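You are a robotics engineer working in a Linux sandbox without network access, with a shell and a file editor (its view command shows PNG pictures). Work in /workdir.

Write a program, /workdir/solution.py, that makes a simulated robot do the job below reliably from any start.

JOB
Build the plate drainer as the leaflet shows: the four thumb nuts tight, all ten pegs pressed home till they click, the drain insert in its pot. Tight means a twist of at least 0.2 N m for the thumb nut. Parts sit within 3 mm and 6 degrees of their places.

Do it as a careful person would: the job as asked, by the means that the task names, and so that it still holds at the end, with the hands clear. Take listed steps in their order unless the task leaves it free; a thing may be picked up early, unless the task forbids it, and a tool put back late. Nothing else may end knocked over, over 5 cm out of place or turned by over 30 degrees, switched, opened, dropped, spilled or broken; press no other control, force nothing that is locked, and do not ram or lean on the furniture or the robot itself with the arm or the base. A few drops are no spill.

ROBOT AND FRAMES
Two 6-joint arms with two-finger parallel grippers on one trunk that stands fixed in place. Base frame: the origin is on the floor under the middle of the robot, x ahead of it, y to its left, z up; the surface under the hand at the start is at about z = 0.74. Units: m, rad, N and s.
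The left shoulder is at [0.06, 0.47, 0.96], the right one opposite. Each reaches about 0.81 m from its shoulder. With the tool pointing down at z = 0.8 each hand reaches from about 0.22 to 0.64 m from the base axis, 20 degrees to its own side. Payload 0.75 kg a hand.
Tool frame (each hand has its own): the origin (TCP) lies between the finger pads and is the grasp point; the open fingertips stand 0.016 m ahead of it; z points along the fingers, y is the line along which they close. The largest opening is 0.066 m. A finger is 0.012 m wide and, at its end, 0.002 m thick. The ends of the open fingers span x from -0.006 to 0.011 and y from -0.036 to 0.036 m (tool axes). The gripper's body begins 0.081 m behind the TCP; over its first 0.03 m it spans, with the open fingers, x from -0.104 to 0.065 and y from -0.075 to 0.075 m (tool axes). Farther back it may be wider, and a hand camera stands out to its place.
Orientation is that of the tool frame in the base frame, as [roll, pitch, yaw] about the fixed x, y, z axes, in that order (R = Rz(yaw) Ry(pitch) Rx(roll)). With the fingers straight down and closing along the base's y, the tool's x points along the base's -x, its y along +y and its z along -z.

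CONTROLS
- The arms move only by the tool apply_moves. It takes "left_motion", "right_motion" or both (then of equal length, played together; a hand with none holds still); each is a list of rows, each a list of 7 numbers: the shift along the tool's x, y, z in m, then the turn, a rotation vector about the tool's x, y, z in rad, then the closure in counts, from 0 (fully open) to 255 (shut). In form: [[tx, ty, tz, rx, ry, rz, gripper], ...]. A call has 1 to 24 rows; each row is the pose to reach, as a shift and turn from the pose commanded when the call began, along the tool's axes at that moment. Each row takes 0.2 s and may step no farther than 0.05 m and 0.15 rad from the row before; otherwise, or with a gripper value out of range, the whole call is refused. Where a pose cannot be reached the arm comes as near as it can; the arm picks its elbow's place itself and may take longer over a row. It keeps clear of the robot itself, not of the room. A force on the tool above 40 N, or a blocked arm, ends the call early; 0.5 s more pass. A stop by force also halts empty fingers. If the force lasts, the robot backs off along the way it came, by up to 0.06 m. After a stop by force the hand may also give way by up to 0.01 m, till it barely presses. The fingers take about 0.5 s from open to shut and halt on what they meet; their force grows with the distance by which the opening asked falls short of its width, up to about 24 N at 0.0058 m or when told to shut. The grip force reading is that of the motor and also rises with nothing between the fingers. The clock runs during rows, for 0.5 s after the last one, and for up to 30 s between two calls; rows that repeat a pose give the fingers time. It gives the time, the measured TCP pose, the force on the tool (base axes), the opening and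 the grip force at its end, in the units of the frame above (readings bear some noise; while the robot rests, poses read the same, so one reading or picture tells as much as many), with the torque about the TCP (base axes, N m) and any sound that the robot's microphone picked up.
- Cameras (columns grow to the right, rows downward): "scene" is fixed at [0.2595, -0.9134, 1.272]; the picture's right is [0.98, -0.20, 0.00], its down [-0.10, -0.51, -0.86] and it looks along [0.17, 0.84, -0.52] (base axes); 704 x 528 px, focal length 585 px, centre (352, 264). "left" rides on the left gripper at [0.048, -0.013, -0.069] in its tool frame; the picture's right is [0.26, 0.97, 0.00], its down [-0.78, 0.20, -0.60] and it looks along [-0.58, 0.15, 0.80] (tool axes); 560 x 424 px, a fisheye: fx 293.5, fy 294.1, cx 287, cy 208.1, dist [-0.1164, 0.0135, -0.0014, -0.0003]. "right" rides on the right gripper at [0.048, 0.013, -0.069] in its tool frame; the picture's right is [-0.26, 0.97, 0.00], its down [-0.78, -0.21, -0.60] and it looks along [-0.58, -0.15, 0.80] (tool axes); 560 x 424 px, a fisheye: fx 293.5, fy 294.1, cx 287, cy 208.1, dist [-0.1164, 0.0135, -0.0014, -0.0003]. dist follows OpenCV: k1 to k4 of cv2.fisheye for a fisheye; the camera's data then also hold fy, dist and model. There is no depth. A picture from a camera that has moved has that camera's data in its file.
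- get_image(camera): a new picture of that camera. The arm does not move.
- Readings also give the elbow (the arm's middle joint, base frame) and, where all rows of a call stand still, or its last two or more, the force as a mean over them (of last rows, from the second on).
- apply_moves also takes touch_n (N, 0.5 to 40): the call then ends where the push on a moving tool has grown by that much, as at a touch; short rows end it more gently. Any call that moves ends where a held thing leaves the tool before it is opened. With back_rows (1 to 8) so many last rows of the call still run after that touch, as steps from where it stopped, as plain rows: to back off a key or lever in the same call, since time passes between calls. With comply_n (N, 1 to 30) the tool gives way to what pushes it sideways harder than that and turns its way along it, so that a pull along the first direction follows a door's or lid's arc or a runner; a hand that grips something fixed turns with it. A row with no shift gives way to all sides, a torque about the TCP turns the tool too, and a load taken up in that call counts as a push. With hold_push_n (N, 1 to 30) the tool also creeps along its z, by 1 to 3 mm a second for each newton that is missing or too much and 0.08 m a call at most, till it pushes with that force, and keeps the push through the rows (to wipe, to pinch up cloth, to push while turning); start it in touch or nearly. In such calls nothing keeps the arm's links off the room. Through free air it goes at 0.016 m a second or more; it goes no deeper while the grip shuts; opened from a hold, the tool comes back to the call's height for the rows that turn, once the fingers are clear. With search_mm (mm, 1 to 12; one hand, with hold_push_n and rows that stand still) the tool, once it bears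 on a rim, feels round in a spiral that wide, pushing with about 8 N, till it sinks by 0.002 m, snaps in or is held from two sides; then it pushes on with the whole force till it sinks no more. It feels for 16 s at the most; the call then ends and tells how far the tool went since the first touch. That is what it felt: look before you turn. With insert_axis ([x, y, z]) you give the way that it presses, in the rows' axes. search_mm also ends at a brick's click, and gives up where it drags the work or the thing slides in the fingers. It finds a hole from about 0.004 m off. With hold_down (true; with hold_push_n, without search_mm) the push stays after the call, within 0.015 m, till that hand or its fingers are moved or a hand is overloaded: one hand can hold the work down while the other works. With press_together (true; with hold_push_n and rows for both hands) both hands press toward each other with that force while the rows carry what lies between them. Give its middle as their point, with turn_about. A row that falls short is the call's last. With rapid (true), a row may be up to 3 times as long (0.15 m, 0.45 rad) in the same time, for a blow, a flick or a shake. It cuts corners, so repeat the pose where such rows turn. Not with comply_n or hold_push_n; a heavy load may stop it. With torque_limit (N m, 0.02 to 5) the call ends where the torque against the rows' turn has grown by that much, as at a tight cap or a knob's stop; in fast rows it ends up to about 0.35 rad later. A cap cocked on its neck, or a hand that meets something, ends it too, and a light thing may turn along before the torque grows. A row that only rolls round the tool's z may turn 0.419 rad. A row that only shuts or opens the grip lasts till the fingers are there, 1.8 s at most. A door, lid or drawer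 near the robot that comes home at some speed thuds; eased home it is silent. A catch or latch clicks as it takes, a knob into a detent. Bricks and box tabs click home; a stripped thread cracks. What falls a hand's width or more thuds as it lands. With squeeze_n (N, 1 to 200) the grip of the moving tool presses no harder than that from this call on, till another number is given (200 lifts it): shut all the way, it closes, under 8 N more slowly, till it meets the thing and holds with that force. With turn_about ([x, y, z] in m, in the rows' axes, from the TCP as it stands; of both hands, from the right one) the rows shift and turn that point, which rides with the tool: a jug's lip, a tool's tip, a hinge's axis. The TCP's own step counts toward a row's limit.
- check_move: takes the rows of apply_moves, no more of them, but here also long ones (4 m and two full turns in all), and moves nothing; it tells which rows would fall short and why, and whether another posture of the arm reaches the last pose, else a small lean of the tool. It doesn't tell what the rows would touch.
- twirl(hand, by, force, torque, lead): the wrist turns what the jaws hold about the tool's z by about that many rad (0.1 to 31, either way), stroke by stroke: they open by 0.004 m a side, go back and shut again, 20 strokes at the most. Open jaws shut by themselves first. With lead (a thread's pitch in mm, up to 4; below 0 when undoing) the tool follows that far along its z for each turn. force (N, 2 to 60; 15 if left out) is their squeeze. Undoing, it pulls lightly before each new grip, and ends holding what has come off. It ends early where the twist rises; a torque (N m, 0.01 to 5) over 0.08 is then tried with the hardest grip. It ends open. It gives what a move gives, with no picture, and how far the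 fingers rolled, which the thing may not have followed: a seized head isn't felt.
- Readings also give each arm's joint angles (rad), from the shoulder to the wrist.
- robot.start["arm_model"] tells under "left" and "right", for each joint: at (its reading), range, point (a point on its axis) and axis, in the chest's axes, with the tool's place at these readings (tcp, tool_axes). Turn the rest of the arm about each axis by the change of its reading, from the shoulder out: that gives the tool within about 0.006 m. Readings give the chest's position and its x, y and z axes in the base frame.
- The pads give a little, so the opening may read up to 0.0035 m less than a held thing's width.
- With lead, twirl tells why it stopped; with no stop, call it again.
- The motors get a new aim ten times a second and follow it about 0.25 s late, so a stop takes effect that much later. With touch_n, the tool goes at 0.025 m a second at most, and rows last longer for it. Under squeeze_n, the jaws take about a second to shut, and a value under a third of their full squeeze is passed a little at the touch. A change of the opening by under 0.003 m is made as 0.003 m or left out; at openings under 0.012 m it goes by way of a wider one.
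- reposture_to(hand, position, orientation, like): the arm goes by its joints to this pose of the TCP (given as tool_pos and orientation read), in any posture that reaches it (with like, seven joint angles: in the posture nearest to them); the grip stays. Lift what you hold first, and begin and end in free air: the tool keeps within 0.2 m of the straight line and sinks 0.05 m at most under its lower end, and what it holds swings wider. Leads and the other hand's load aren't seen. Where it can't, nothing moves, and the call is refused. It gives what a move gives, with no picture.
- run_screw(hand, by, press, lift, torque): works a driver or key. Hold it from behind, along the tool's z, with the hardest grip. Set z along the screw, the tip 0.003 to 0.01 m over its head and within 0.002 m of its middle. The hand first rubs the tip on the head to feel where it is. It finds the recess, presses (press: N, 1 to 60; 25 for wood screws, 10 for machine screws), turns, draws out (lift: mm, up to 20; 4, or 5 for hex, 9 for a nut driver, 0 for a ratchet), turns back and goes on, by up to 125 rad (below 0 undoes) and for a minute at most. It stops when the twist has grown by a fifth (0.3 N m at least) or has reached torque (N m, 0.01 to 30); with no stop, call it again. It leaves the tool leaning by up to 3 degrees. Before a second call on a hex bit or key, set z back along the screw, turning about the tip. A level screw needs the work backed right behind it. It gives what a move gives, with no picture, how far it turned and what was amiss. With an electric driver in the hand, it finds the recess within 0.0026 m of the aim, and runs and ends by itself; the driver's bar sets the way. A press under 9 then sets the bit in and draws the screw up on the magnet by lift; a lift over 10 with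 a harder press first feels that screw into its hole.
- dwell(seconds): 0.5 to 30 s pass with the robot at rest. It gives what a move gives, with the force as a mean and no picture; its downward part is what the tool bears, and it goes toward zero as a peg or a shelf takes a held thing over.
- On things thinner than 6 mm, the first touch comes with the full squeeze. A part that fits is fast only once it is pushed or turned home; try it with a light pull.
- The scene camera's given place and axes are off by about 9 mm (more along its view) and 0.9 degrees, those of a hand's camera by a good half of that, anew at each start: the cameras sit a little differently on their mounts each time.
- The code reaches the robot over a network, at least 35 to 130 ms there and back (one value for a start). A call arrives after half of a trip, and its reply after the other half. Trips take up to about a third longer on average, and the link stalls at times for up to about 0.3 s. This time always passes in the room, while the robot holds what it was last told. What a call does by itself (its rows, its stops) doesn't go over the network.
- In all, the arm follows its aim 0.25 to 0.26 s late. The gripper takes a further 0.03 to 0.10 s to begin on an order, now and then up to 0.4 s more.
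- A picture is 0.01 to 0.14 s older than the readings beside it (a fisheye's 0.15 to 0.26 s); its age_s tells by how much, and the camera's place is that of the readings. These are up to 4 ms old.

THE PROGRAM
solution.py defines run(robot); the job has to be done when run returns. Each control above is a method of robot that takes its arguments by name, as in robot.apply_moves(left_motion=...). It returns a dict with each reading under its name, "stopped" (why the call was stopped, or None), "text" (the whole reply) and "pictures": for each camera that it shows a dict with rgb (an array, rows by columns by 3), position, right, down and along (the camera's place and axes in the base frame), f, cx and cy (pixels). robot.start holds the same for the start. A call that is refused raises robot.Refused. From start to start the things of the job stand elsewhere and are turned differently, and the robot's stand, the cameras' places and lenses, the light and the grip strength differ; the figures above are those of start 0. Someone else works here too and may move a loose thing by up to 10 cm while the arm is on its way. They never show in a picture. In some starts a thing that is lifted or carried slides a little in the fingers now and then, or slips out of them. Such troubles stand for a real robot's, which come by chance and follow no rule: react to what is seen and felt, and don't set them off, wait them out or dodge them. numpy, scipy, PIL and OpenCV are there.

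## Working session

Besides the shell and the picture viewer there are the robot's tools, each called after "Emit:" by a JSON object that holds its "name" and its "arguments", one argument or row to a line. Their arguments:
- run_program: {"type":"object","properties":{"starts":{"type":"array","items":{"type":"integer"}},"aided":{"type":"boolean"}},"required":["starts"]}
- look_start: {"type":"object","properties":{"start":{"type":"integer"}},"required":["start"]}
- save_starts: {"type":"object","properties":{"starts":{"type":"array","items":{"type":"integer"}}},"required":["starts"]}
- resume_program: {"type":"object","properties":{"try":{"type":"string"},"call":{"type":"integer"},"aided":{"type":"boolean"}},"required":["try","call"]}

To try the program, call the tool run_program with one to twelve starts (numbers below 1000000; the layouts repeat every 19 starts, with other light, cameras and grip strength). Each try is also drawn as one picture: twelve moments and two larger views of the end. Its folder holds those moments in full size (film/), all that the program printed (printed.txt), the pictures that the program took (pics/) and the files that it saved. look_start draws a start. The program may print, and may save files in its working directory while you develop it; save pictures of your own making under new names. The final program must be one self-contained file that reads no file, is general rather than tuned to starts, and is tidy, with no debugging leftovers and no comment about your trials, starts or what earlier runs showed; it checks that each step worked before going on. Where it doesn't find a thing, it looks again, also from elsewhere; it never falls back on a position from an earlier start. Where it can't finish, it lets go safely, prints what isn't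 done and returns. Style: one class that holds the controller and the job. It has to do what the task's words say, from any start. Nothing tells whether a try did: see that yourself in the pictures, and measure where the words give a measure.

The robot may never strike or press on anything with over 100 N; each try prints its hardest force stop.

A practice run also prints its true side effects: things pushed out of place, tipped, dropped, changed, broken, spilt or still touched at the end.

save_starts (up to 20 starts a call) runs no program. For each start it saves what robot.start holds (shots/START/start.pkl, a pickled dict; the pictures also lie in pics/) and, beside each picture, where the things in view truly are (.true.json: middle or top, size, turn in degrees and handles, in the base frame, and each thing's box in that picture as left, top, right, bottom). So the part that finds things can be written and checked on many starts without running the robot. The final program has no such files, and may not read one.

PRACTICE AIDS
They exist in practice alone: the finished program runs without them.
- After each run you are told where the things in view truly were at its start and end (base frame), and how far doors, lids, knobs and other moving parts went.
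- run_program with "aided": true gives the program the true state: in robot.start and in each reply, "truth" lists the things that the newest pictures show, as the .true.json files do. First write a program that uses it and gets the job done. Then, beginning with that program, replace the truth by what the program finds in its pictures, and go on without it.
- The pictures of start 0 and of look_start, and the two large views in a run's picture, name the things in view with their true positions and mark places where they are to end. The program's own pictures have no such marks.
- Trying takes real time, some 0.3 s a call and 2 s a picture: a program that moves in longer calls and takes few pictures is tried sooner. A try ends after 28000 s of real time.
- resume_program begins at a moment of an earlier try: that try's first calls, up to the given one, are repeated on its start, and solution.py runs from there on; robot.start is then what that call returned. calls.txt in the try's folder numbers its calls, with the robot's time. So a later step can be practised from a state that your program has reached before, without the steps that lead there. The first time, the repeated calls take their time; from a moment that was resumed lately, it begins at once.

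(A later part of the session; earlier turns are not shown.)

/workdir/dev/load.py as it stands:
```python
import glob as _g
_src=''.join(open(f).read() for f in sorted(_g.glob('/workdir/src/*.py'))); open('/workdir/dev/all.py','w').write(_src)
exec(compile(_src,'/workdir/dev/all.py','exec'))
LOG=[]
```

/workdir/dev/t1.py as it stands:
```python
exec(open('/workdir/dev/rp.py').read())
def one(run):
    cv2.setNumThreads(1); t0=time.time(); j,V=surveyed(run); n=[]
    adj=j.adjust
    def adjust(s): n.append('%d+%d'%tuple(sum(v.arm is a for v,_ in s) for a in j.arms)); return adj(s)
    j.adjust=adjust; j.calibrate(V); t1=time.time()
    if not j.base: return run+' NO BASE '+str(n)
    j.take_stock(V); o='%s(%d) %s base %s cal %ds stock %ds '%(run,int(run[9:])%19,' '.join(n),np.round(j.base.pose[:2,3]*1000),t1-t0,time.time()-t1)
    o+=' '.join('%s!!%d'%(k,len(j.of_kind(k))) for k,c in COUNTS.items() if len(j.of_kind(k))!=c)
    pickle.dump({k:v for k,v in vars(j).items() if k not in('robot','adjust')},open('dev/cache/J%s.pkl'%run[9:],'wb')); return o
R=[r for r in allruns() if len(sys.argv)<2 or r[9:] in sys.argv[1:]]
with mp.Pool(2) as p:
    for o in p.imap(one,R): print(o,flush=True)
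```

```bash
cd /workdir && cat src/c_vision.py src/d_find.py
```

```text
# ---------------------------------------------------------------- pictures

# Per look: the colour mix whose step locates an edge, and log-colour mixes
# in one of which the inside has to exceed the outside by about one.
LOOKS = {
    "grey": ((-1, 0, 1), [(-6.7, 0, 6.7)]),
    "green": ((-1, 1, 0), [(-8.3, 8.3, 0)]),
    "hole": ((-1, 0, 0), [(-5, 0, 0)]),
    "dots": ((-1, 0, 0), [(-2, 0, 0)]),
    "bright": ((0.3, 0.3, 0.4), [(0, 0, 5)]),
    "wood": (None, [(10, 0, -10), (2.5, 0, 0)]),
    "pale": (None, [(-5, 0, 10)]),
    "white": (None, [(-10, 0, 10), (0, 0, 3), (0, 0, -3)]),
    "any": (None, []),
}


def pixels(lens, points):
    """Where points in a fisheye camera's frame fall in its picture."""
    off_axis = np.hypot(points[..., 0], points[..., 1]) + 1e-12
    angle = np.minimum(np.arctan2(off_axis, points[..., 2]), 1.5)
    square = angle * angle
    k = lens["dist"]
    scale = angle * (1 + square * (k[0] + square * (k[1] + square * (k[2] + square * k[3]))))
    scale /= off_axis
    return np.stack([lens["cx"] + lens["f"] * scale * points[..., 0],
                     lens["cy"] + lens["fy"] * scale * points[..., 1]], -1)


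def sample(image, places, border=0):
    return cv2.remap(image, places.astype(np.float32), None, cv2.INTER_LINEAR,
                     borderMode=cv2.BORDER_CONSTANT, borderValue=border)


def outline(part, seen_from, spacing):
    """Points along a piece's silhouette in the camera's frame, with outward normals."""
    corners = carry(seen_from, part.points)
    ranges = size(corners)
    sights = corners / ranges[:, None]
    middle = unit(sights.mean(0))
    across = unit(np.array([middle[2], 0, -middle[0]]))
    plane = sights @ np.c_[across, np.cross(middle, across)]
    plane /= np.maximum(sights @ middle, 0.05)[:, None]
    first = cv2.convexHull(plane.astype(np.float32), returnPoints=False)[:, 0]
    second = np.roll(first, -1)
    lengths = size(sights[second] - sights[first]) + 1e-9
    ends = np.cumsum(lengths)
    count = int(np.clip(ends[-1] / spacing, 12, 240))
    along = (np.arange(count) + 0.5) * ends[-1] / count
    side = np.searchsorted(ends, along)
    rest = (ends[side] - along) / lengths[side]
    first, second = first[side], second[side]
    near, far = rest / ranges[first], (1 - rest) / ranges[second]
    points = (near[:, None] * corners[first] + far[:, None] * corners[second])
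    normals = unit(np.cross(sights[first], sights[second]))
    return points / (near + far)[:, None], -normals * np.sign(normals @ middle)[:, None]


def paint(image, lens, seen_from, part, value, margin=2):
    """Fills a piece's silhouette."""
    if carry(seen_from, part.points)[:, 2].max() > 0:
        points, normals = outline(part, seen_from, 0.02)
        border = pixels(lens, unit(points) + normals * margin / lens["f"])
        cv2.fillPoly(image, [np.round(border).astype(np.int32)], float(value))


def cover_up(view, things, lift=0.0):
    """Marks where things lie in a view, each piece by the height of its top; round things so much higher."""
    view.cover = view.hand.copy()
    layers = [(carry(thing.pose, part.points)[:, 2].max() + lift * (thing.kind in ROUND),
               inverse(view.camera) @ thing.pose, part)
              for thing in things for part in SHAPES[thing.kind] if part.solid]
    for top, seen_from, part in sorted(layers, key=lambda layer: layer[0]):
        paint(view.cover, view.lens, seen_from, part, top)
    np.maximum(view.cover, view.hand, out=view.cover)


def edge_profiles(view, parts, pose, reach):
    """How much like its edge the picture looks across each visible point of the outline."""
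    seen_from = inverse(view.camera) @ pose
    focal = view.lens["f"]
    steps = np.arange(-reach - 3, reach + 4) / focal
    found = []
    for index, part in enumerate(parts):
        if not part.look:
            continue
        if part.facing:
            centre = carry(seen_from, part.points.mean(0))
            if -part.facing * unit(centre) @ seen_from[:3, 2] < 0.25:
                continue
        points, normals = outline(part, seen_from, 4 / focal)
        world = carry(view.camera, points)
        sights = unit(points)
        places = pixels(view.lens, sights[:, None] + steps[:, None] * normals[:, None])
        cover = sample(view.cover, places, 9.0)
        shown = cover[:, reach + 3] < world[:, 2] + 0.004
        if not shown.any():
            continue
        colour = sample(view.rgb, places[shown])
        sums = np.cumsum(np.pad(colour, ((0, 0), (1, 0), (0, 0))), 1)
        inside, outside = (sums[:, 3:-4] - sums[:, :-7]) / 3, (sums[:, 7:] - sums[:, 4:-3]) / 3
        drop = colour[:, 2:-4] - colour[:, 4:-2]
        locate, tests = LOOKS[part.look]
        strength = size(drop) / 1.7 if locate is None else np.maximum(drop @ locate, 0)
        strength /= (inside + outside).mean(-1) / 2 + 15
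        if tests:
            strength *= np.clip(np.inner(np.log((inside + 6) / (outside + 6)), tests).max(-1), 0, 1)
        if part.look == "dots":
            strength = maximum_filter1d(strength, len(points) // 12 + 1, 0)
        strength *= cover[shown][:, 3:-3] < 5
        turned = normals[shown] @ view.camera[:3, :3].T * (focal / size(points[shown]))[:, None]
        slopes = np.c_[turned, np.cross(world[shown] - pose[:3, 3], turned)]
        found.append((strength, slopes, np.full(len(slopes), part.weight),
                      np.full(len(slopes), index), places[shown][:, 3:-3]))
    return found


def best_edges(strength, expected, spread):
    """Per profile, the strongest edge near the expected offset: its offset and its certainty."""
    reach = strength.shape[1] // 2
    offsets = np.arange(-reach + 1, reach)
    before, here, after = strength[:, :-2], strength[:, 1:-1], strength[:, 2:]
    peaks = here * ((here >= before) & (here > after))
    best = np.argmax(peaks * np.exp(-0.5 * ((offsets - expected[:, None]) / spread) ** 2), 1)
    rows = np.arange(len(best))
    before, here, after = before[rows, best], here[rows, best], after[rows, best]
    fine = np.clip(0.5 * (after - before) / np.maximum(2 * here - before - after, 1e-6), -0.5, 0.5)
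    peak = peaks[rows, best]
    return offsets[best] + fine, peak ** 2 / (peak ** 2 + 0.05 ** 2)


def lever(arm):
    """Restates a nudge about one point as a nudge about another that lies so far from it."""
    return np.block([[np.eye(3), np.cross(np.eye(3), arm).T], [np.zeros((3, 3)), np.eye(3)]])


def fit(parts, pose, views, doubt, reaches=(10, 6, 4), about=None):
    """Fits a shape's pose to the edges in some views, from a guess with the given doubt."""
    spread = lever(np.zeros(3) if about is None else about - pose[:3, 3]) / np.array(doubt)[:, None]
    guess, prior = pose, spread.T @ spread
    result = Record(pose=pose, score=0.0, count=0, info=prior, scores=np.zeros(len(parts)))
    for stage, reach in enumerate(reaches):
        found = [row for view in views for row in edge_profiles(view, parts, pose, reach)]
        if not found:
            return result
        strength, slopes, weight, index, places = (np.concatenate(column) for column in zip(*found))
        step, earlier = np.zeros(6), gap(guess, pose)
        last = stage == len(reaches) - 1
        for spread in np.geomspace(reach * 0.7, 1.5 if last else reach * 0.3, 5):
            offset, certainty = best_edges(strength, slopes @ step, spread)
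            for _ in range(2):
                miss = offset - slopes @ step
                trust = weight * certainty / (1 + (2 * miss / spread) ** 2) ** 2 / spread ** 2
                info = slopes.T * trust @ slopes
                step = np.linalg.solve(info + prior, slopes.T @ (trust * offset) - prior @ earlier)
        pose = nudged(pose, step)
    miss = offset - slopes @ step
    match = certainty * np.exp(-0.5 * (miss / 1.2) ** 2)
    counts = np.bincount(index, minlength=len(parts))
    return Record(pose=pose, score=match @ weight / weight.sum(), count=len(match), info=info + prior,
                  scores=np.bincount(index, match, len(parts)) / np.maximum(counts, 1))


def best_fit(parts, guesses, views, doubt, reaches=(10, 6, 4), about=None, enough=1.0):
    """The best of the fits from several guesses, or the first that is good enough."""
    best = Record(score=-1.0, count=0)
    for guess in guesses:
        best = max(best, fit(parts, guess, views, doubt, reaches, about), key=lambda result: result.score)
        if best.score > enough:
            break
    return best


def flatten(view, image, height, xs, ys):
    """A picture as seen from straight above, on a level plane; rows run along x."""
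    grid = np.stack(np.broadcast_arrays(xs[:, None], ys[None, :], height), -1)
    places = pixels(view.lens, carry(inverse(view.camera), grid))
    return sample(image, places), sample(view.cover, places, 9.0) < height


def tint(view, mix):
    return (np.log(view.rgb + 6) @ np.float32(mix)).astype(np.float32)


def box_kernel(length, width, yaw, cell, span):
    reach = np.arange(-span, span + 1) * cell
    along = reach[:, None] * np.cos(yaw) + reach * np.sin(yaw)
    across = reach * np.cos(yaw) - reach[:, None] * np.sin(yaw)
    kernel = (np.clip((length / 2 - np.abs(along)) / cell + 0.5, 0, 1)
              * np.clip((width / 2 - np.abs(across)) / cell + 0.5, 0, 1))
    return kernel.astype(np.float32)


def under(image, kernel):
    return cv2.filter2D(image.astype(np.float32), -1, kernel, borderType=cv2.BORDER_CONSTANT)


def spot_base(view, around, span, swing):
    """The likeliest level pose, if any, of the grey base on the wooden top near a guess."""
    cell = 0.004
    steps = np.arange(-0.2 - span, 0.2 + span, cell)
    xs, ys = around[0, 3] + steps, around[1, 3] + steps
    warmth, shown = flatten(view, tint(view, (1, 0, -1)), TABLE + 0.008, xs, ys)
    if shown.sum() < 500:
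        return []
    dazzled = flatten(view, view.rgb[..., 0], TABLE + 0.008, xs, ys)[0] > 240
    grey = np.clip(np.percentile(warmth[shown], 75) - warmth - 0.15, 0, 0.3) * (shown & ~dazzled)
    near = (np.abs(steps) < span)[:, None] & (np.abs(steps) < span)
    best, place = 0.08, []
    for yaw in heading(around[:, 0]) + np.arange(-swing, swing + 0.01, 0.04):
        inner, edge, outer = (box_kernel(0.335 + more, 0.170 + more, yaw, cell, 52)
                              for more in (-0.05, 0, 0.035))
        means = [under(grey, band) / (under(shown, band) + 0.15 * band.sum())
                 for band in (edge - 0.8 * inner, outer - edge)]
        score = (means[0] - means[1]) * near
        i, j = np.unravel_index(score.argmax(), score.shape)
        if score[i, j] > best:
            best, place = score[i, j], [frame((xs[i], ys[j], TABLE), rot(UP * yaw))]
    return place


def find_fingers(views, mount):
    """Where the open fingers are seen, against where the camera's given mount would put them."""
    stack = np.array([view.rgb for view in views])
    warmth = np.square(np.maximum(stack[..., :1] - stack[..., 2:], 1))
    steady = [Record(lens=views[0].lens, rgb=(stack * warmth).sum(0) / warmth.sum(0), camera=mount,
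                     cover=np.maximum(views[0].blank, -0.034))]
    guesses = [shift(*place) for place in product((-0.007, 0, 0.007), (-0.004, 0.004), (-0.007, 0, 0.007))]
    return best_fit(finger_shape(0.066), guesses, steady, [0.008] * 3 + [0.006] * 3, (16, 8, 4)).pose


# ---------------------------------------------------------------- finding things

CELL = 0.003
XS, YS = np.arange(0.15, 0.85, CELL), np.arange(-0.72, 0.72, CELL)
WARM, GREEN, COOL, PALE = (1, 0, -1), (-0.8, 1, -0.2), (-1, 0, 1), (-1, 1, 0)
DARK, BRIGHT = (-1, 0, 0), (0, 0.3, 0)

# How things stand out from above: tint, height, length, width, and the band round them;
# last, how well the shape then has to fit. Under DARK, the length is that between two opposite holes.
SIGNS = {
    "pot": [(GREEN, 0.785, 0.075, 0.075, 0.030, 0.56), (GREEN, 0.760, 0.060, 0.060, 0.030, 0.56),
            (GREEN, 0.776, 0.065, 0.065, 0.030, 0.56)],
    "peg": [(GREEN, 0.827, 0.009, 0.009, 0.008, 0.34), (GREEN, 0.752, 0.011, 0.011, 0.008, 0.56),
            (GREEN, 0.850, 0.009, 0.009, 0.008, 0.45), (GREEN, 0.784, 0.011, 0.011, 0.008, 0.56)],
    "nut": [(GREEN, 0.753, 0.018, 0.018, 0.012, 0.56), (GREEN, 0.787, 0.018, 0.018, 0.012, 0.56)],
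    "rail": [(DARK, 0.767, 0.208, 0.006, 0.006, 0.66), (DARK, 0.758, 0.208, 0.006, 0.006, 0.66),
             (WARM, 0.759, 0.240, 0.030, 0.010, 0.66)],
    "bearer": [(DARK, 0.757, 0.090, 0.006, 0.006, 0.66), (DARK, 0.766, 0.090, 0.006, 0.006, 0.66),
               (WARM, 0.755, 0.128, 0.028, 0.010, 0.66)],
    "insert": [(COOL, 0.750, 0.040, 0.040, 0.015, 0.56), (COOL, 0.756, 0.100, 0.012, 0.015, 0.56),
               (DARK, 0.753, 0.032, 0.003, 0.003, 0.56)],
    "board": [(BRIGHT, 0.750, 0.310, 0.200, 0.020, 0.66), (PALE, 0.750, 0.310, 0.200, 0.020, 0.66)],
}


def top_view(views, mix, height):
    """The tint of a level plane as all views together show it, and where it is shown."""
    total, weights = np.zeros((2, len(XS), len(YS)), np.float32)
    for view in views:
        x, y, z = view.camera[:3, 3]
        rows, columns = np.abs(XS - x) < 0.42, np.abs(YS - y) < 0.42
        image, shown = flatten(view, tint(view, mix), height, XS[rows], YS[columns])
        ranges = (XS[rows, None] - x) ** 2 + (YS[columns] - y) ** 2 + (z - height) ** 2
        weight = shown * (z - height) ** 2 / ranges ** 2 * (ranges < 0.25)
        total[np.ix_(rows, columns)] += weight * image
        weights[np.ix_(rows, columns)] += weight
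    return total / (weights + 1e-3), weights > 0.5


def patches(image, shown, length, width, band, count):
    """Places and headings of the plain oblongs that stand out most on all their sides."""
    best, headings = np.zeros((2,) + image.shape)
    span = int((np.hypot(length, width) / 2 + 2 * band) / CELL)
    steps = np.arange(-span, span + 1)
    layers = np.dstack([shown, image * shown, image ** 2 * shown])
    for yaw in np.arange(0, np.pi, 0.016 / length) if length > width else [0.0]:
        inner = box_kernel(length, width, yaw, CELL, span)
        area, inside, square = np.moveaxis(under(layers, inner / inner.sum()), -1, 0)
        inside, square = inside / (area + 1e-4), square / (area + 1e-4)
        drops = []
        for turn, sides in ((0, (length + 2 * band, width)), (np.pi / 2, (length, width + 2 * band))):
            flanks = box_kernel(*sides, yaw, CELL, span) - inner
            ahead = steps[:, None] * np.cos(yaw + turn) + steps * np.sin(yaw + turn) > 0
            for flank in (flanks * ahead, flanks * ~ahead):
                seen, total = np.moveaxis(under(layers[..., :2], flank / flank.sum()), -1, 0)
                drops.append((inside * seen - total) / (seen + 0.05))
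        score = np.average(np.sort(drops, 0), 0, (3, 3, 1, 0)) * np.clip(2 * area - 0.4, 0, 1)
        if length > width:
            score /= 1 + 8 * np.sqrt(np.abs(square - inside ** 2))
        headings[score > best] = yaw
        np.maximum(best, score, out=best)
    found = []
    while len(found) < count and best.max() > 0.01:
        i, j = np.unravel_index(best.argmax(), best.shape)
        yaw = headings[i, j]
        found.append((XS[i], YS[j], yaw))
        along = (XS[:, None] - XS[i]) * np.cos(yaw) + (YS - YS[j]) * np.sin(yaw)
        across = (YS - YS[j]) * np.cos(yaw) - (XS[:, None] - XS[i]) * np.sin(yaw)
        best[(np.abs(along) < 0.6 * length + 0.005) & (np.abs(across) < 0.6 * width + 0.005)] = 0
    return found


def likely_places(views, count, mix, height, length, width, band):
    image, shown = top_view(views, mix, height)
    if not shown.any():
        return []
    if mix is DARK:
        holes = np.array(patches(image, shown, width, width, band, 80)).reshape(-1, 3)
        return [(*(one + other)[:2] / 2, heading(one - other)) for index, one in enumerate(holes)
                for other in holes[:index] if abs(size(one - other) - length) < 0.0045][:count + 25]
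    if mix not in (PALE, BRIGHT):
        image = np.maximum(image, np.median(image[shown]))
    return patches(image, shown, length, width, band, count + 8)


def postures(kind, x, y, yaw, height):
    """The ways in which a part may lie at a place, the usual one first."""
    facing = rot(UP * yaw)
    if kind in ("bearer", "rail"):
        return [frame((x, y, height), facing @ rot((roll, pitch, 0))) @ shift(z=-0.008) @ spin(x=over)
                for roll, pitch in [(0, 0), (0, 0.1), (0, -0.1), (0.4, 0), (-0.4, 0)]
                for over in (0, np.pi)[:1 + (kind == "rail")]] + [
            frame((x, y, height), facing @ rot((side * np.pi / 2, 0, 0))) for side in (1, -1)]
    if kind == "board":
        return [frame((x, y, TABLE + 0.005), facing)]
    if kind == "insert" and height > 0.753:
        return [frame((x, y, 0.758), facing @ rot(UP * end) @ rot((0, 1.75, 0))) for end in (0, np.pi)]
    if kind == "pot" and 0.77 < height < 0.78:
        return [frame((x, y, height), rot(UP * a) @ rot((0, np.pi / 2, 0))) for a in np.arange(0, 6.2, np.pi / 8)]
    if kind == "peg" and height < 0.8:
        return [frame((x, y, height), rot(UP * a) @ rot((0, np.pi / 2 + slope, 0))) @ shift(z=-0.034)
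                for slope in (0, -0.45 if height > 0.77 else 0.4) for a in np.arange(0, 6.2, np.pi / 12)]
    seen_at = {"insert": -0.048, "peg": 0.034, "nut": 0.002, "pot": height - 0.785}[kind]
    tilts = {"nut": [(0.7, 8), (np.pi / 2, 16), (np.pi, 1)], "peg": []}.get(kind, [(0.25, 8)])
    return [frame((x, y, height + 0.004 * (tilt > 1)), rot(tilt * np.array([np.cos(a), np.sin(a), 0])))
            @ shift(z=-seen_at) for tilt, count in [(0, 1)] + tilts for a in np.arange(count) * 2 * np.pi / count]


def views_of(views, point, count):
    """The views that show a point from nearest."""
    shown = []
    for view in views:
        seen = carry(inverse(view.camera), point)
        cover = sample(view.cover, pixels(view.lens, seen)[None, None], 9.0)[0, 0]
        if seen[2] > 0 and cover < point[2] + 0.02:
            shown.append(view)
    return sorted(shown, key=lambda view: size(view.camera[:3, 3] - point))[:count]


def either_way(kind, result, views):
    """A nut or a rail looks much the same from both sides, so a fit of it is also tried the other way round."""
    def merit(some):
        return some.scores.sum() - (kind == "rail" and some.pose[2, 2] > 0.5)

    if kind not in ("nut", "rail"):
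        return result
    middle = shift(z=0.002 * (kind == "nut"))
    other = fit(SHAPES[kind], result.pose @ middle @ spin(x=np.pi) @ inverse(middle), views, [0.003] * 3 + [0.06] * 3)
    return other if merit(other) > merit(result) + 0.2 else result


def best_posture(kind, guesses, views):
    """The best fit from several guesses. Lying level is preferred where it fits about as well."""
    def attempt(guess, level, reaches):
        tilt = 0.002 if kind == "board" else 0.01 if level else 0.1 if kind in ("rail", "peg") else 0.2
        doubt = [0.008, 0.008, 0.0004 if kind == "board" else 0.005, tilt, tilt, 0.1 + tilt]
        result = fit(SHAPES[kind], guess, views, doubt, (24, 14, 8, 4) if kind == "pot" else reaches)
        return result.score - 0.04 * (not level), level, result

    trials = [attempt(guesses[0], True, (9, 5, 4))] if lean(guesses[0]) < 0.01 else []
    for guess in guesses * (kind != "board"):
        merit = max((trial[0] for trial in trials), default=0)
        if merit > 0.76 or (len(trials) == 2 and merit < 0.12 and lean(guesses[0]) < 0.01):
            break
        trials.append(attempt(guess, False, (9, 5, 4)))
    for merit, level, result in sorted(trials, key=lambda trial: -trial[0])[:4]:
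        if 0.2 < merit and max(trial[0] for trial in trials) < 0.7:
            trials.append(attempt(result.pose, level, (18, 10, 6, 4)))
    return either_way(kind, max(trials, key=lambda trial: trial[0])[2], views)


def overlaps(thing, point):
    """Whether a point is too near to a thing to be the middle of another."""
    along = np.clip(carry(inverse(thing.pose), point)[0], *np.array([-1, 1]) * SKINS[thing.kind][:, 0].max())
    return size(point - carry(thing.pose, [along * (thing.kind not in ROUND), 0, 0])) < 0.013


def discover(kind, count, views, known, field, enough):
    """Up to so many new things of a kind in a field of the table, the doubtful ones only if they fit well enough."""
    def is_new(result):
        x, y, _ = place = result.pose[:3, 3]
        if kind == "board":
            return 0.3 < x < 0.68 and abs(y) > 0.15 and all(y * other.pose[1, 3] < 0 for other in found)
        return (result.count > 20 and underside(kind, result.pose) > TABLE - 0.006 and field[cells(place)]
                and not any(overlaps(other, place) for other in known + found if other.kind in HOLDS))

    found, doubtful = [], []
    for *sign, good in SIGNS[kind]:
        for view in views:
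            cover_up(view, known + found, 0.1)
        for x, y, yaw in likely_places(views, count, *sign):
            place = np.array([x, y, sign[1]])
            if not field[cells(place)]:
                continue
            result = best_posture(kind, postures(kind, x, y, yaw, place[2]), views_of(views, place, 5))
            if result.score > good and is_new(result):
                found.append(Record(kind=kind, pose=result.pose, seat=None))
                if len(found) == count:
                    return found
            else:
                doubtful.append(result)
    for result in sorted(doubtful, key=lambda result: -result.score):
        if len(found) < count and result.score > enough and is_new(result):
            found.append(Record(kind=kind, pose=result.pose, seat=None))
    return found


def table_bounds(views, middle):
    """How far ahead the wooden top begins, and the line on which the leaflet stands at its back."""
    warmth = top_view(views, WARM, TABLE)[0]
    rises, xs = warmth[4:] - warmth[:-4], XS[2:-2]
    edge = xs[np.argmax(np.median(rises[:, np.abs(YS - middle) < 0.3], 1) * (xs < 0.42))]
    behind = np.abs(xs - edge - 0.4) < 0.05
    sides = middle + np.linspace(-0.15, 0.15, 6)
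    feet = [xs[np.argmin(np.median(rises[:, np.abs(YS - y) < 0.03], 1) * behind)] for y in sides]
    slope, start = siegelslopes(feet, sides)
    return edge, slope, start
```

```bash
cd /workdir && (nohup sh -c './py dev/t1.py > v/t1.out 2>&1; ./py dev/off.py > v/off.out 2>&1' >/dev/null 2>&1 &)
```

```text
(no output)
```

Emit:
{"name": "run_program", "arguments": {
  "starts": [71,73,65,67]
}}

```text
start 71: the program ran to its end; ended at 2069 s after 1303 calls; force stops 0; side effects: none; picture: runs/053_start71/film.png
truly, at the start (base frame, m): drainer base middle [0.582, 0.067, 0.764], turned -92.0 degrees; short bearer middle [0.419, 0.121, 0.748], turned -68.0 degrees; peg rail middle [0.552, 0.382, 0.759], turned -2.0 degrees; short bearer middle [0.629, 0.313, 0.758], turned -2.0 degrees; peg rail middle [0.604, 0.472, 0.759], turned 168.0 degrees; cutlery pot middle [0.59, -0.178, 0.79], turned -40.0 degrees; drain insert middle [0.673, -0.317, 0.8], turned -56.0 degrees; thumb nut middle [0.436, -0.122, 0.747], turned -23.0 degrees; thumb nut middle [0.684, -0.243, 0.757], turned 173.0 degrees; thumb nut middle [0.684, -0.138, 0.747], turned 169.0 degrees; thumb nut middle [0.359, -0.344, 0.747], turned -170.0 degrees; plate peg middle [0.475, -0.179, 0.792], turned -90.0 degrees; plate peg middle [0.475, -0.217, 0.792], turned -90.0 degrees; plate peg middle [0.475, -0.255, 0.792], turned -90.0 degrees; plate peg middle [0.475, -0.293, 0.792], turned -90.0 degrees; plate peg middle [0.475, -0.331, 0.792], turned -90.0 degrees
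truly, at the end (base frame, m): drainer base middle [0.389, 0.048, 0.764], turned -97.0 degrees; short bearer middle [0.38, -0.017, 0.754], turned 173.0 degrees; peg rail middle [0.35, 0.092, 0.771], turned -97.0 degrees; short bearer middle [0.407, 0.189, 0.754], turned 173.0 degrees; peg rail middle [0.438, 0.08, 0.771], turned 83.0 degrees; cutlery pot middle [0.504, -0.442, 0.78], turned -40.0 degrees; drain insert middle [0.671, -0.316, 0.8], turned -56.0 degrees; thumb nut middle [0.425, -0.023, 0.787], turned -26.0 degrees; thumb nut middle [0.452, 0.183, 0.787], turned 142.0 degrees; thumb nut middle [0.363, 0.195, 0.787], turned 131.0 degrees; thumb nut middle [0.336, -0.012, 0.787], turned -154.0 degrees; plate peg middle [0.35, 0.093, 0.81], turned 35.0 degrees; plate peg middle [0.354, 0.123, 0.809], turned 55.0 degrees; plate peg middle [0.43, 0.017, 0.809], turned 64.0 degrees; plate peg middle [0.442, 0.112, 0.809], turned 53.0 degrees; plate peg middle [0.447, 0.144, 0.809], turned 7.0 degrees
Stopped: dev time limit. Not done: peg 4 of the near row, peg 5 of the near row, pot, insert
calls 1303 sim 2069 wall 3674

start 73: the program ran to its end; ended at 1449 s after 969 calls; force stops 0; side effects: none; picture: runs/053_start73/film.png
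truly, at the start (base frame, m): drainer base middle [0.518, -0.048, 0.764], turned -87.0 degrees; short bearer middle [0.508, 0.413, 0.748], turned 25.0 degrees; peg rail middle [0.475, 0.271, 0.759], turned -5.0 degrees; short bearer middle [0.388, 0.066, 0.748], turned 97.0 degrees; peg rail middle [0.481, 0.336, 0.759], turned -5.0 degrees; cutlery pot middle [0.369, -0.225, 0.78], turned 18.0 degrees; drain insert middle [0.302, -0.448, 0.79], turned -56.0 degrees; thumb nut middle [0.327, -0.076, 0.747], turned -63.0 degrees; thumb nut middle [0.559, -0.336, 0.757], turned 142.0 degrees; thumb nut middle [0.6, -0.243, 0.752], turned 77.0 degrees; thumb nut middle [0.505, -0.473, 0.747], turned 121.0 degrees; plate peg middle [0.43, -0.28, 0.792], turned -91.0 degrees; plate peg middle [0.43, -0.318, 0.792], turned -91.0 degrees; plate peg middle [0.429, -0.356, 0.792], turned -91.0 degrees; plate peg middle [0.428, -0.394, 0.792], turned -91.0 degrees; plate peg middle [0.428, -0.432, 0.792], turned -91.0 degrees
truly, at the end (base frame, m): drainer base middle [0.367, -0.008, 0.764], turned -97.0 degrees; short bearer middle [0.382, 0.134, 0.754], turned -6.0 degrees; peg rail middle [0.415, 0.025, 0.771], turned -97.0 degrees; short bearer middle [0.36, -0.074, 0.754], turned -7.0 degrees; peg rail middle [0.326, 0.036, 0.771], turned -96.0 degrees; cutlery pot middle [0.352, -0.134, 0.786], turned 89.0 degrees; drain insert middle [0.352, -0.134, 0.8], turned -3.0 degrees; thumb nut middle [0.404, -0.079, 0.787], turned -46.0 degrees; thumb nut middle [0.315, -0.068, 0.787], turned 114.0 degrees; thumb nut middle [0.338, 0.138, 0.787], turned -58.0 degrees; thumb nut middle [0.428, 0.128, 0.787], turned 18.0 degrees; plate peg middle [0.408, -0.038, 0.809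], turned -96.0 degrees; plate peg middle [0.33, 0.067, 0.809], turned -79.0 degrees; plate peg middle [0.326, 0.036, 0.809], turned -82.0 degrees; plate peg middle [0.323, 0.003, 0.809], turned -83.0 degrees; plate peg middle [0.319, -0.029, 0.809], turned -38.0 degrees
calls 969 sim 1449 wall 2454

start 65: the program ran to its end; ended at 1415 s after 925 calls; force stops 0; side effects: none; picture: runs/053_start65/film.png
truly, at the start (base frame, m): drainer base middle [0.536, -0.049, 0.764], turned -92.0 degrees; short bearer middle [0.343, 0.047, 0.748], turned 133.0 degrees; peg rail middle [0.494, 0.246, 0.759], turned -1.0 degrees; short bearer middle [0.61, 0.296, 0.758], turned 6.0 degrees; peg rail middle [0.478, 0.376, 0.749], turned 178.0 degrees; cutlery pot middle [0.458, -0.523, 0.78], turned -108.0 degrees; drain insert middle [0.725, -0.394, 0.756], turned 103.0 degrees; thumb nut middle [0.394, -0.195, 0.747], turned 81.0 degrees; thumb nut middle [0.527, -0.49, 0.747], turned -99.0 degrees; thumb nut middle [0.557, -0.404, 0.757], turned -159.0 degrees; thumb nut middle [0.605, -0.247, 0.752], turned -102.0 degrees; plate peg middle [0.425, -0.279, 0.792], turned -90.0 degrees; plate peg middle [0.425, -0.317, 0.792], turned -90.0 degrees; plate peg middle [0.425, -0.355, 0.792], turned -90.0 degrees; plate peg middle [0.425, -0.393, 0.792], turned -90.0 degrees; plate peg middle [0.425, -0.431, 0.792], turned -90.0 degrees
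truly, at the end (base frame, m): drainer base middle [0.371, -0.023, 0.764], turned -96.0 degrees; short bearer middle [0.364, -0.089, 0.754], turned 174.0 degrees; peg rail middle [0.419, 0.01, 0.771], turned -96.0 degrees; short bearer middle [0.386, 0.118, 0.754], turned 174.0 degrees; peg rail middle [0.33, 0.02, 0.771], turned 84.0 degrees; cutlery pot middle [0.359, -0.148, 0.786], turned -38.0 degrees; drain insert middle [0.359, -0.147, 0.8], turned -4.0 degrees; thumb nut middle [0.409, -0.093, 0.787], turned -5.0 degrees; thumb nut middle [0.431, 0.114, 0.787], turned -158.0 degrees; thumb nut middle [0.32, -0.084, 0.787], turned 172.0 degrees; thumb nut middle [0.341, 0.123, 0.787], turned -38.0 degrees; plate peg middle [0.413, -0.054, 0.809], turned -50.0 degrees; plate peg middle [0.334, 0.052, 0.809], turned -6.0 degrees; plate peg middle [0.327, -0.012, 0.809], turned -50.0 degrees; plate peg middle [0.33, 0.02, 0.809], turned -6.0 degrees; plate peg middle [0.323, -0.045, 0.809], turned -36.0 degrees
calls 925 sim 1415 wall 2421

start 67: the program ran to its end; ended at 1483 s after 971 calls; force stops 0; side effects: none; picture: runs/053_start67/film.png
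truly, at the start (base frame, m): drainer base middle [0.52, 0.0, 0.764], turned -90.0 degrees; short bearer middle [0.329, 0.115, 0.748], turned -124.0 degrees; peg rail middle [0.476, 0.315, 0.759], turned 8.0 degrees; short bearer middle [0.651, 0.288, 0.756], turned 7.0 degrees; peg rail middle [0.549, 0.409, 0.759], turned -174.0 degrees; cutlery pot middle [0.415, -0.443, 0.78], turned 87.0 degrees; drain insert middle [0.671, -0.306, 0.794], turned 107.0 degrees; thumb nut middle [0.558, -0.195, 0.749], turned 85.0 degrees; thumb nut middle [0.538, -0.288, 0.757], turned -21.0 degrees; thumb nut middle [0.306, -0.317, 0.747], turned 23.0 degrees; thumb nut middle [0.354, -0.443, 0.747], turned 104.0 degrees; plate peg middle [0.425, -0.229, 0.792], turned -90.0 degrees; plate peg middle [0.425, -0.267, 0.792], turned -90.0 degrees; plate peg middle [0.425, -0.305, 0.792], turned -90.0 degrees; plate peg middle [0.425, -0.343, 0.792], turned -90.0 degrees; plate peg middle [0.425, -0.381, 0.792], turned -90.0 degrees
truly, at the end (base frame, m): drainer base middle [0.379, 0.0, 0.764], turned -99.0 degrees; short bearer middle [0.368, -0.066, 0.754], turned -9.0 degrees; peg rail middle [0.429, 0.03, 0.771], turned -99.0 degrees; short bearer middle [0.401, 0.14, 0.754], turned -9.0 degrees; peg rail middle [0.34, 0.045, 0.771], turned 81.0 degrees; cutlery pot middle [0.36, -0.125, 0.786], turned -144.0 degrees; drain insert middle [0.361, -0.125, 0.8], turned 7.0 degrees; thumb nut middle [0.356, 0.147, 0.787], turned 45.0 degrees; thumb nut middle [0.413, -0.072, 0.787], turned -98.0 degrees; thumb nut middle [0.445, 0.134, 0.787], turned 163.0 degrees; thumb nut middle [0.324, -0.058, 0.787], turned 120.0 degrees; plate peg middle [0.425, -0.001, 0.809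], turned -69.0 degrees; plate peg middle [0.439, 0.094, 0.809], turned 142.0 degrees; plate peg middle [0.345, 0.077, 0.809], turned 158.0 degrees; plate peg middle [0.335, 0.013, 0.809], turned -9.0 degrees; plate peg middle [0.33, -0.019, 0.809], turned -38.0 degrees
calls 971 sim 1482 wall 2434
```

```bash
cd /workdir; cat v/t1.out v/off.out | cut -c1-150; dev/sm 053 | tr '|' '\n' | cut -c1-200 | head -130
```

```text
018_start19(0) 6+8 7+8 7+8 base [521. -40.] cal 7s stock 9s 
018_start20(1) 8+9 8+9 8+9 base [481. -12.] cal 7s stock 12s 
018_start21(2) 6+8 7+8 7+8 base [530. -52.] cal 7s stock 17s 
018_start22(3) 8+8 8+8 8+8 base [498.  76.] cal 7s stock 15s 
018_start23(4) 6+8 6+8 6+8 base [542.  -1.] cal 7s stock 7s 
018_start24(5) 6+8 6+8 6+8 base [520. -61.] cal 7s stock 17s 
018_start25(6) 7+8 7+8 7+8 base [523. -14.] cal 6s stock 18s 
018_start26(7) 7+8 7+8 7+8 base [536. -26.] cal 7s stock 91s 
018_start27(8) 6+7 6+8 6+8 base [531. -52.] cal 7s stock 15s 
018_start28(9) 7+8 6+9 7+9 base [508.  11.] cal 24s stock 64s 
019_start29(10) 7+7 7+8 7+8 base [521.   1.] cal 7s stock 11s 
019_start30(11) 7+8 7+8 7+8 base [568.   4.] cal 7s stock 12s 
019_start31(12) 7+8 7+8 7+8 base [536.  44.] cal 8s stock 13s 
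019_start33(14) 6+5 7+7 7+7 base [586.  62.] cal 7s stock 11s 
019_start34(15) 6+8 6+8 6+8 base [535. -45.] cal 7s stock 15s 
019_start35(16) 6+7 7+9 7+9 base [515. -50.] cal 7s stock 15s 
019_start36(17) 5+6 7+7 7+7 base [512.  51.] cal 7s stock 17s 
019_start37(18) 6+8 7+8 7+8 base [542. -40.] cal 7s stock 8s 
039_start38(0) 7+8 7+8 7+8 base [521. -40.] cal 7s stock 8s 
039_start40(2) 2+8 7+8 7+8 base [531. -52.] cal 7s stock 51s 
039_start41(3) 8+7 8+7 8+7 base [497.  74.] cal 7s stock 23s 
039_start42(4) 7+9 7+9 7+9 base [541.  -0.] cal 7s stock 11s 
044_start39(1) 8+9 8+9 8+9 base [481. -11.] cal 6s stock 10s 
044_start43(5) 5+8 6+8 6+8 base [523. -62.] cal 6s stock 17s 
044_start46(8) 6+6 6+8 6+8 base [530. -50.] cal 7s stock 19s 
044_start49(11) 5+8 6+8 6+8 base [569.   2.] cal 7s stock 12s 
046_start52(14) 7+6 7+7 7+7 base [586.  63.] cal 7s stock 10s 
048_start54(16) 3+8 6+8 6+8 base [518. -51.] cal 7s stock 18s insert!!0
046_start55(17) 6+6 7+7 7+7 base [514.  51.] cal 7s stock 14s 
046_start59(2) 6+8 7+8 7+8 base [531. -50.] cal 7s stock 20s 
047_start44(6) 6+8 6+8 6+8 base [524. -13.] cal 7s stock 19s 
047_start45(7) 7+7 7+8 7+8 base [534. -26.] cal 6s stock 16s 
047_start48(10) 7+7 7+8 7+8 base [522.   1.] cal 7s stock 19s 
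047_start51(13) 8+9 7+9 7+9 base [465. -15.] cal 7s stock 8s 
049_start47(9) 7+8 6+8 6+8 base [510.   9.] cal 7s stock 13s 
049_start50(12) 7+9 7+9 7+9 base [537.  43.] cal 7s stock 13s 
049_start53(15) 6+7 6+8 6+8 base [535. -44.] cal 7s stock 14s 
049_start56(18) 7+8 7+8 7+8 base [543. -40.] cal 7s stock 11s 
19(0) base y-15 picks 23 worst 3.4 4s
20(1) base y-15 picks 24 worst 3.4 4s
21(2) base y-27 picks 25 worst 5.6 5s
22(3) base y22 picks 26 worst 5.6 5s
23(4) base y-15 picks 26 worst 3.2 6s
24(5) base y-29 picks 24 worst 5.3 5s
25(6) base y-15 picks 24 worst 5.7 4s
26(7) base y-15 picks 23 worst 3.3 3s
27(8) base y-31 picks 26 worst 3.9 6s
28(9) base y-15 picks 24 worst 3.5 4s
29(10) base y-15 picks 23 worst 4.3 4s
30(11) base y-15 picks 26 worst 4.2 5s
31(12) base y20 picks 24 worst 5.4 4s
33(14) base y16 picks 25 worst 7.3 5s
34(15) base y-15 picks 24 worst 6.3 4s
35(16) base y-15 picks 25 worst 4.9 5s
36(17) base y20 picks 25 worst 5.3 5s
37(18) base y-21 picks 24 worst 3.0 4s
38(0) base y-15 picks 23 worst 3.4 4s
39(1) base y-15 picks 24 worst 3.2 4s
40(2) base y-29 picks 24 worst 8.4 4s
41(3) base y22 picks 26 worst 5.6 5s
42(4) base y-15 picks 26 worst 3.3 5s
43(5) base y-29 picks 24 worst 4.3 4s
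44(6) base y-15 picks 24 worst 5.6 4s
45(7) base y-15 picks 23 worst 3.4 4s
46(8) base y-29 picks 26 worst 3.9 6s
47(9) base y-15 picks 24 worst 4.3 4s
48(10) base y-15 picks 24 worst 4.2 4s
49(11) base y-15 picks 25 worst 4.3 5s
50(12) base y20 picks 24 worst 5.4 4s
51(13) base y-15 picks 23 worst 6.8 3s
52(14) base y18 picks 25 worst 7.6 6s
53(15) base y-15 picks 24 worst 7.0 4s
54(16) base y-15 picks 24 worst 3.2 6s FAIL no plan for insert at [ 0.38  -0.016  0.74 ]
55(17) base y20 picks 25 worst 5.3 5s
56(18) base y-23 picks 24 worst 2.8 4s
59(2) base y-25 picks 25 worst 5.4 5s
== 053_start65
[42] bring_base: RESTAGE R0.26 RESTAGE R0.00 d 81s 
 [85] right bearer: R0.00-+ 40s 
 [112] left bearer: L0.26+ 36s 
 [133] far rail: L-0.26+ 25s 
 [151] near rail: L0.00+ 25s 
 [168] far right nut: R0.00+.......t. 123s 
 [239] near right nut: R0.00+.......t. 130s 
 [317] far left nut: RESTAGE R0.00 L0.00+.......t. 143s 
 [408] near left nut: RESTAGE R-0.85 L0.00+.......tt. 161s 
 [510] pf1: R-0.52+<snap> 54s 
 [544] pf2: R-0.52+<snap> 57s 
 [583] pf3: R-0.26+<snap> 35s 
 [609] pf4: R-0.26+<snap> 33s 
 [634] pf5: R-0.26+<snap> 39s 
 [665] pn1: R-0.52+<snap> 54s 
 [698] pn2: R-0.26+<snap> 42s 
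 [728] pn3: R-0.26+<snap> 37s 
 [754] pn4: R0.00+<snap> 34s 
 [780] pn5: R0.00+<snap> 37s 
 [808] pot: R0.00+ 23s 
 [824] insert: RESTAGE R-2.20 RESTAGE R-1.10 R0.00+wwwwL+wwwwL+ 155s
== 053_start67
[42] bring_base: RESTAGE R-0.52 d 57s 
 [71] right bearer: R0.00+ 37s 
 [94] left bearer: L-0.52+ 32s 
 [115] far rail: L-0.26+ 26s 
 [134] near rail: L0.00--+ 42s 
 [165] far right nut: R0.00+.......t. 128s 
 [238] near right nut: R0.00+.......t. 126s 
 [312] far left nut: RESTAGE R-0.26 L0.00+.......t. 151s 
 [399] near left nut: RESTAGE R-0.52 L0.00---------+.......t. SF.t. 221s 
 [563] pf1: R-0.68--+<snap> 72s 
 [610] pf2: R-0.52-+<snap> 62s 
 [649] pf3: R-0.52+<snap> 74s 
 [700] pf4: R-0.26+<snap> 35s 
 [726] pf5: R-0.26+<snap> 37s 
 [754] pn1: R-0.52-+<snap> 61s 
 [796] pn2: R-0.52-+<snap> 60s 
 [833] pn3: R-0.26+<snap> 44s 
 [863] pn4: R-0.26-+<snap> 45s 
 [897] pn5: R0.00+<snap> 36s 
 [922] pot: R0.00+ 26s 
 [939] insert: R0.52+w 56s
== 053_start71
[42] bring_base: RESTAGE L0.00 RESTAGE R0.00 d 88s 
 [84] right bearer: L0.52+ 36s 
 [105] left bearer: L-0.26+w 40s 
 [130] far rail: L-0.26+ 29s 
 [149] near rail: L0.00+ 25s 
 [166] far right nut: R0.00+.......tt. 140s 
 [253] near right nut: R0.00+.......t. 133s 
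 [334] far left nut: RESTAGE RESTAGE R0.26 L0.00+ FINDBASE SEARCH.......t. 196s 
 [448] near left nut: RESTAGE ROOM RESTAGE R-0.52 RESTAGE R-0.85 L0.00+ !standing. FINDBASE SEARCH.......t. 225s 
 [582] pf1: R-0.68 SWIVEL SWIVEL SWIVEL ASIDE FINDBASE L-0.52+<snap> 121s 
 [651] pf2: R-0.68+<snap> 53s 
 [683] pf3: R-0.52+<snap> 48s 
 [713] pf4: R-0.52+<snap> 50s 
 [745] pf5: R-0.52+<snap> 51s 
 [779] pn1: R-0.68+<snap> 54s 
 [813] pn2: R-0.52+<snap> 52s 
 [846] pn3: R-0.52-+<snap> 65s 
 [890] pn4: R-0.26-+ PF PF L0.00 !sight_loose FINDBASE SEARCH R-0.26-- LU SWIVEL-----------{1150 short}--{1170 short}{1172 short}{1174 short} LU SWIVEL{1177 short}{1178 short}{1179 short}-+ PF PF L0.0
== 053_start73
[42] bring_base: RESTAGE R-0.52 RESTAGE R0.00 RESTAGE R-0.52 d 101s 
 [98] right bearer: R0.00+ 37s 
 [122] left bearer: L0.00+ 28s 
 [141] far rail: L-0.26+ 23s 
 [159] near rail: L0.00+ 26s 
 [177] far right nut: R0.00+.......t. 145s 
 [258] near right nut: R0.00-+.......t. 137s 
 [338] far left nut: RESTAGE R0.00 L0.00--+.......t. 152s 
 [439] near left nut: RESTAGE R-0.85 L0.00+.......t. 150s 
 [528] pf1: R0.52----+<snap> 93s 
 [601] pf2: R-0.52+<snap> 55s 
 [634] pf3: R-0.52+<snap> 51s 
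 [669] pf4: R-0.26+<snap> 35s 
 [695] pf5: R-0.26--+<snap> 52s 
 [738] pn1: R-0.52----+<snap> 80s 
 [800] pn2: R-0.26-+<snap> 47s 
 [834] pn3: R-0.26+<snap> 39s 
 [863] pn4: R-0.26+<snap> 40s 
 [894] pn5: R0.00+<snap> 37s 
 [921] pot: R0.00+ 29s 
 [943] insert: R0.00+w 40s
```

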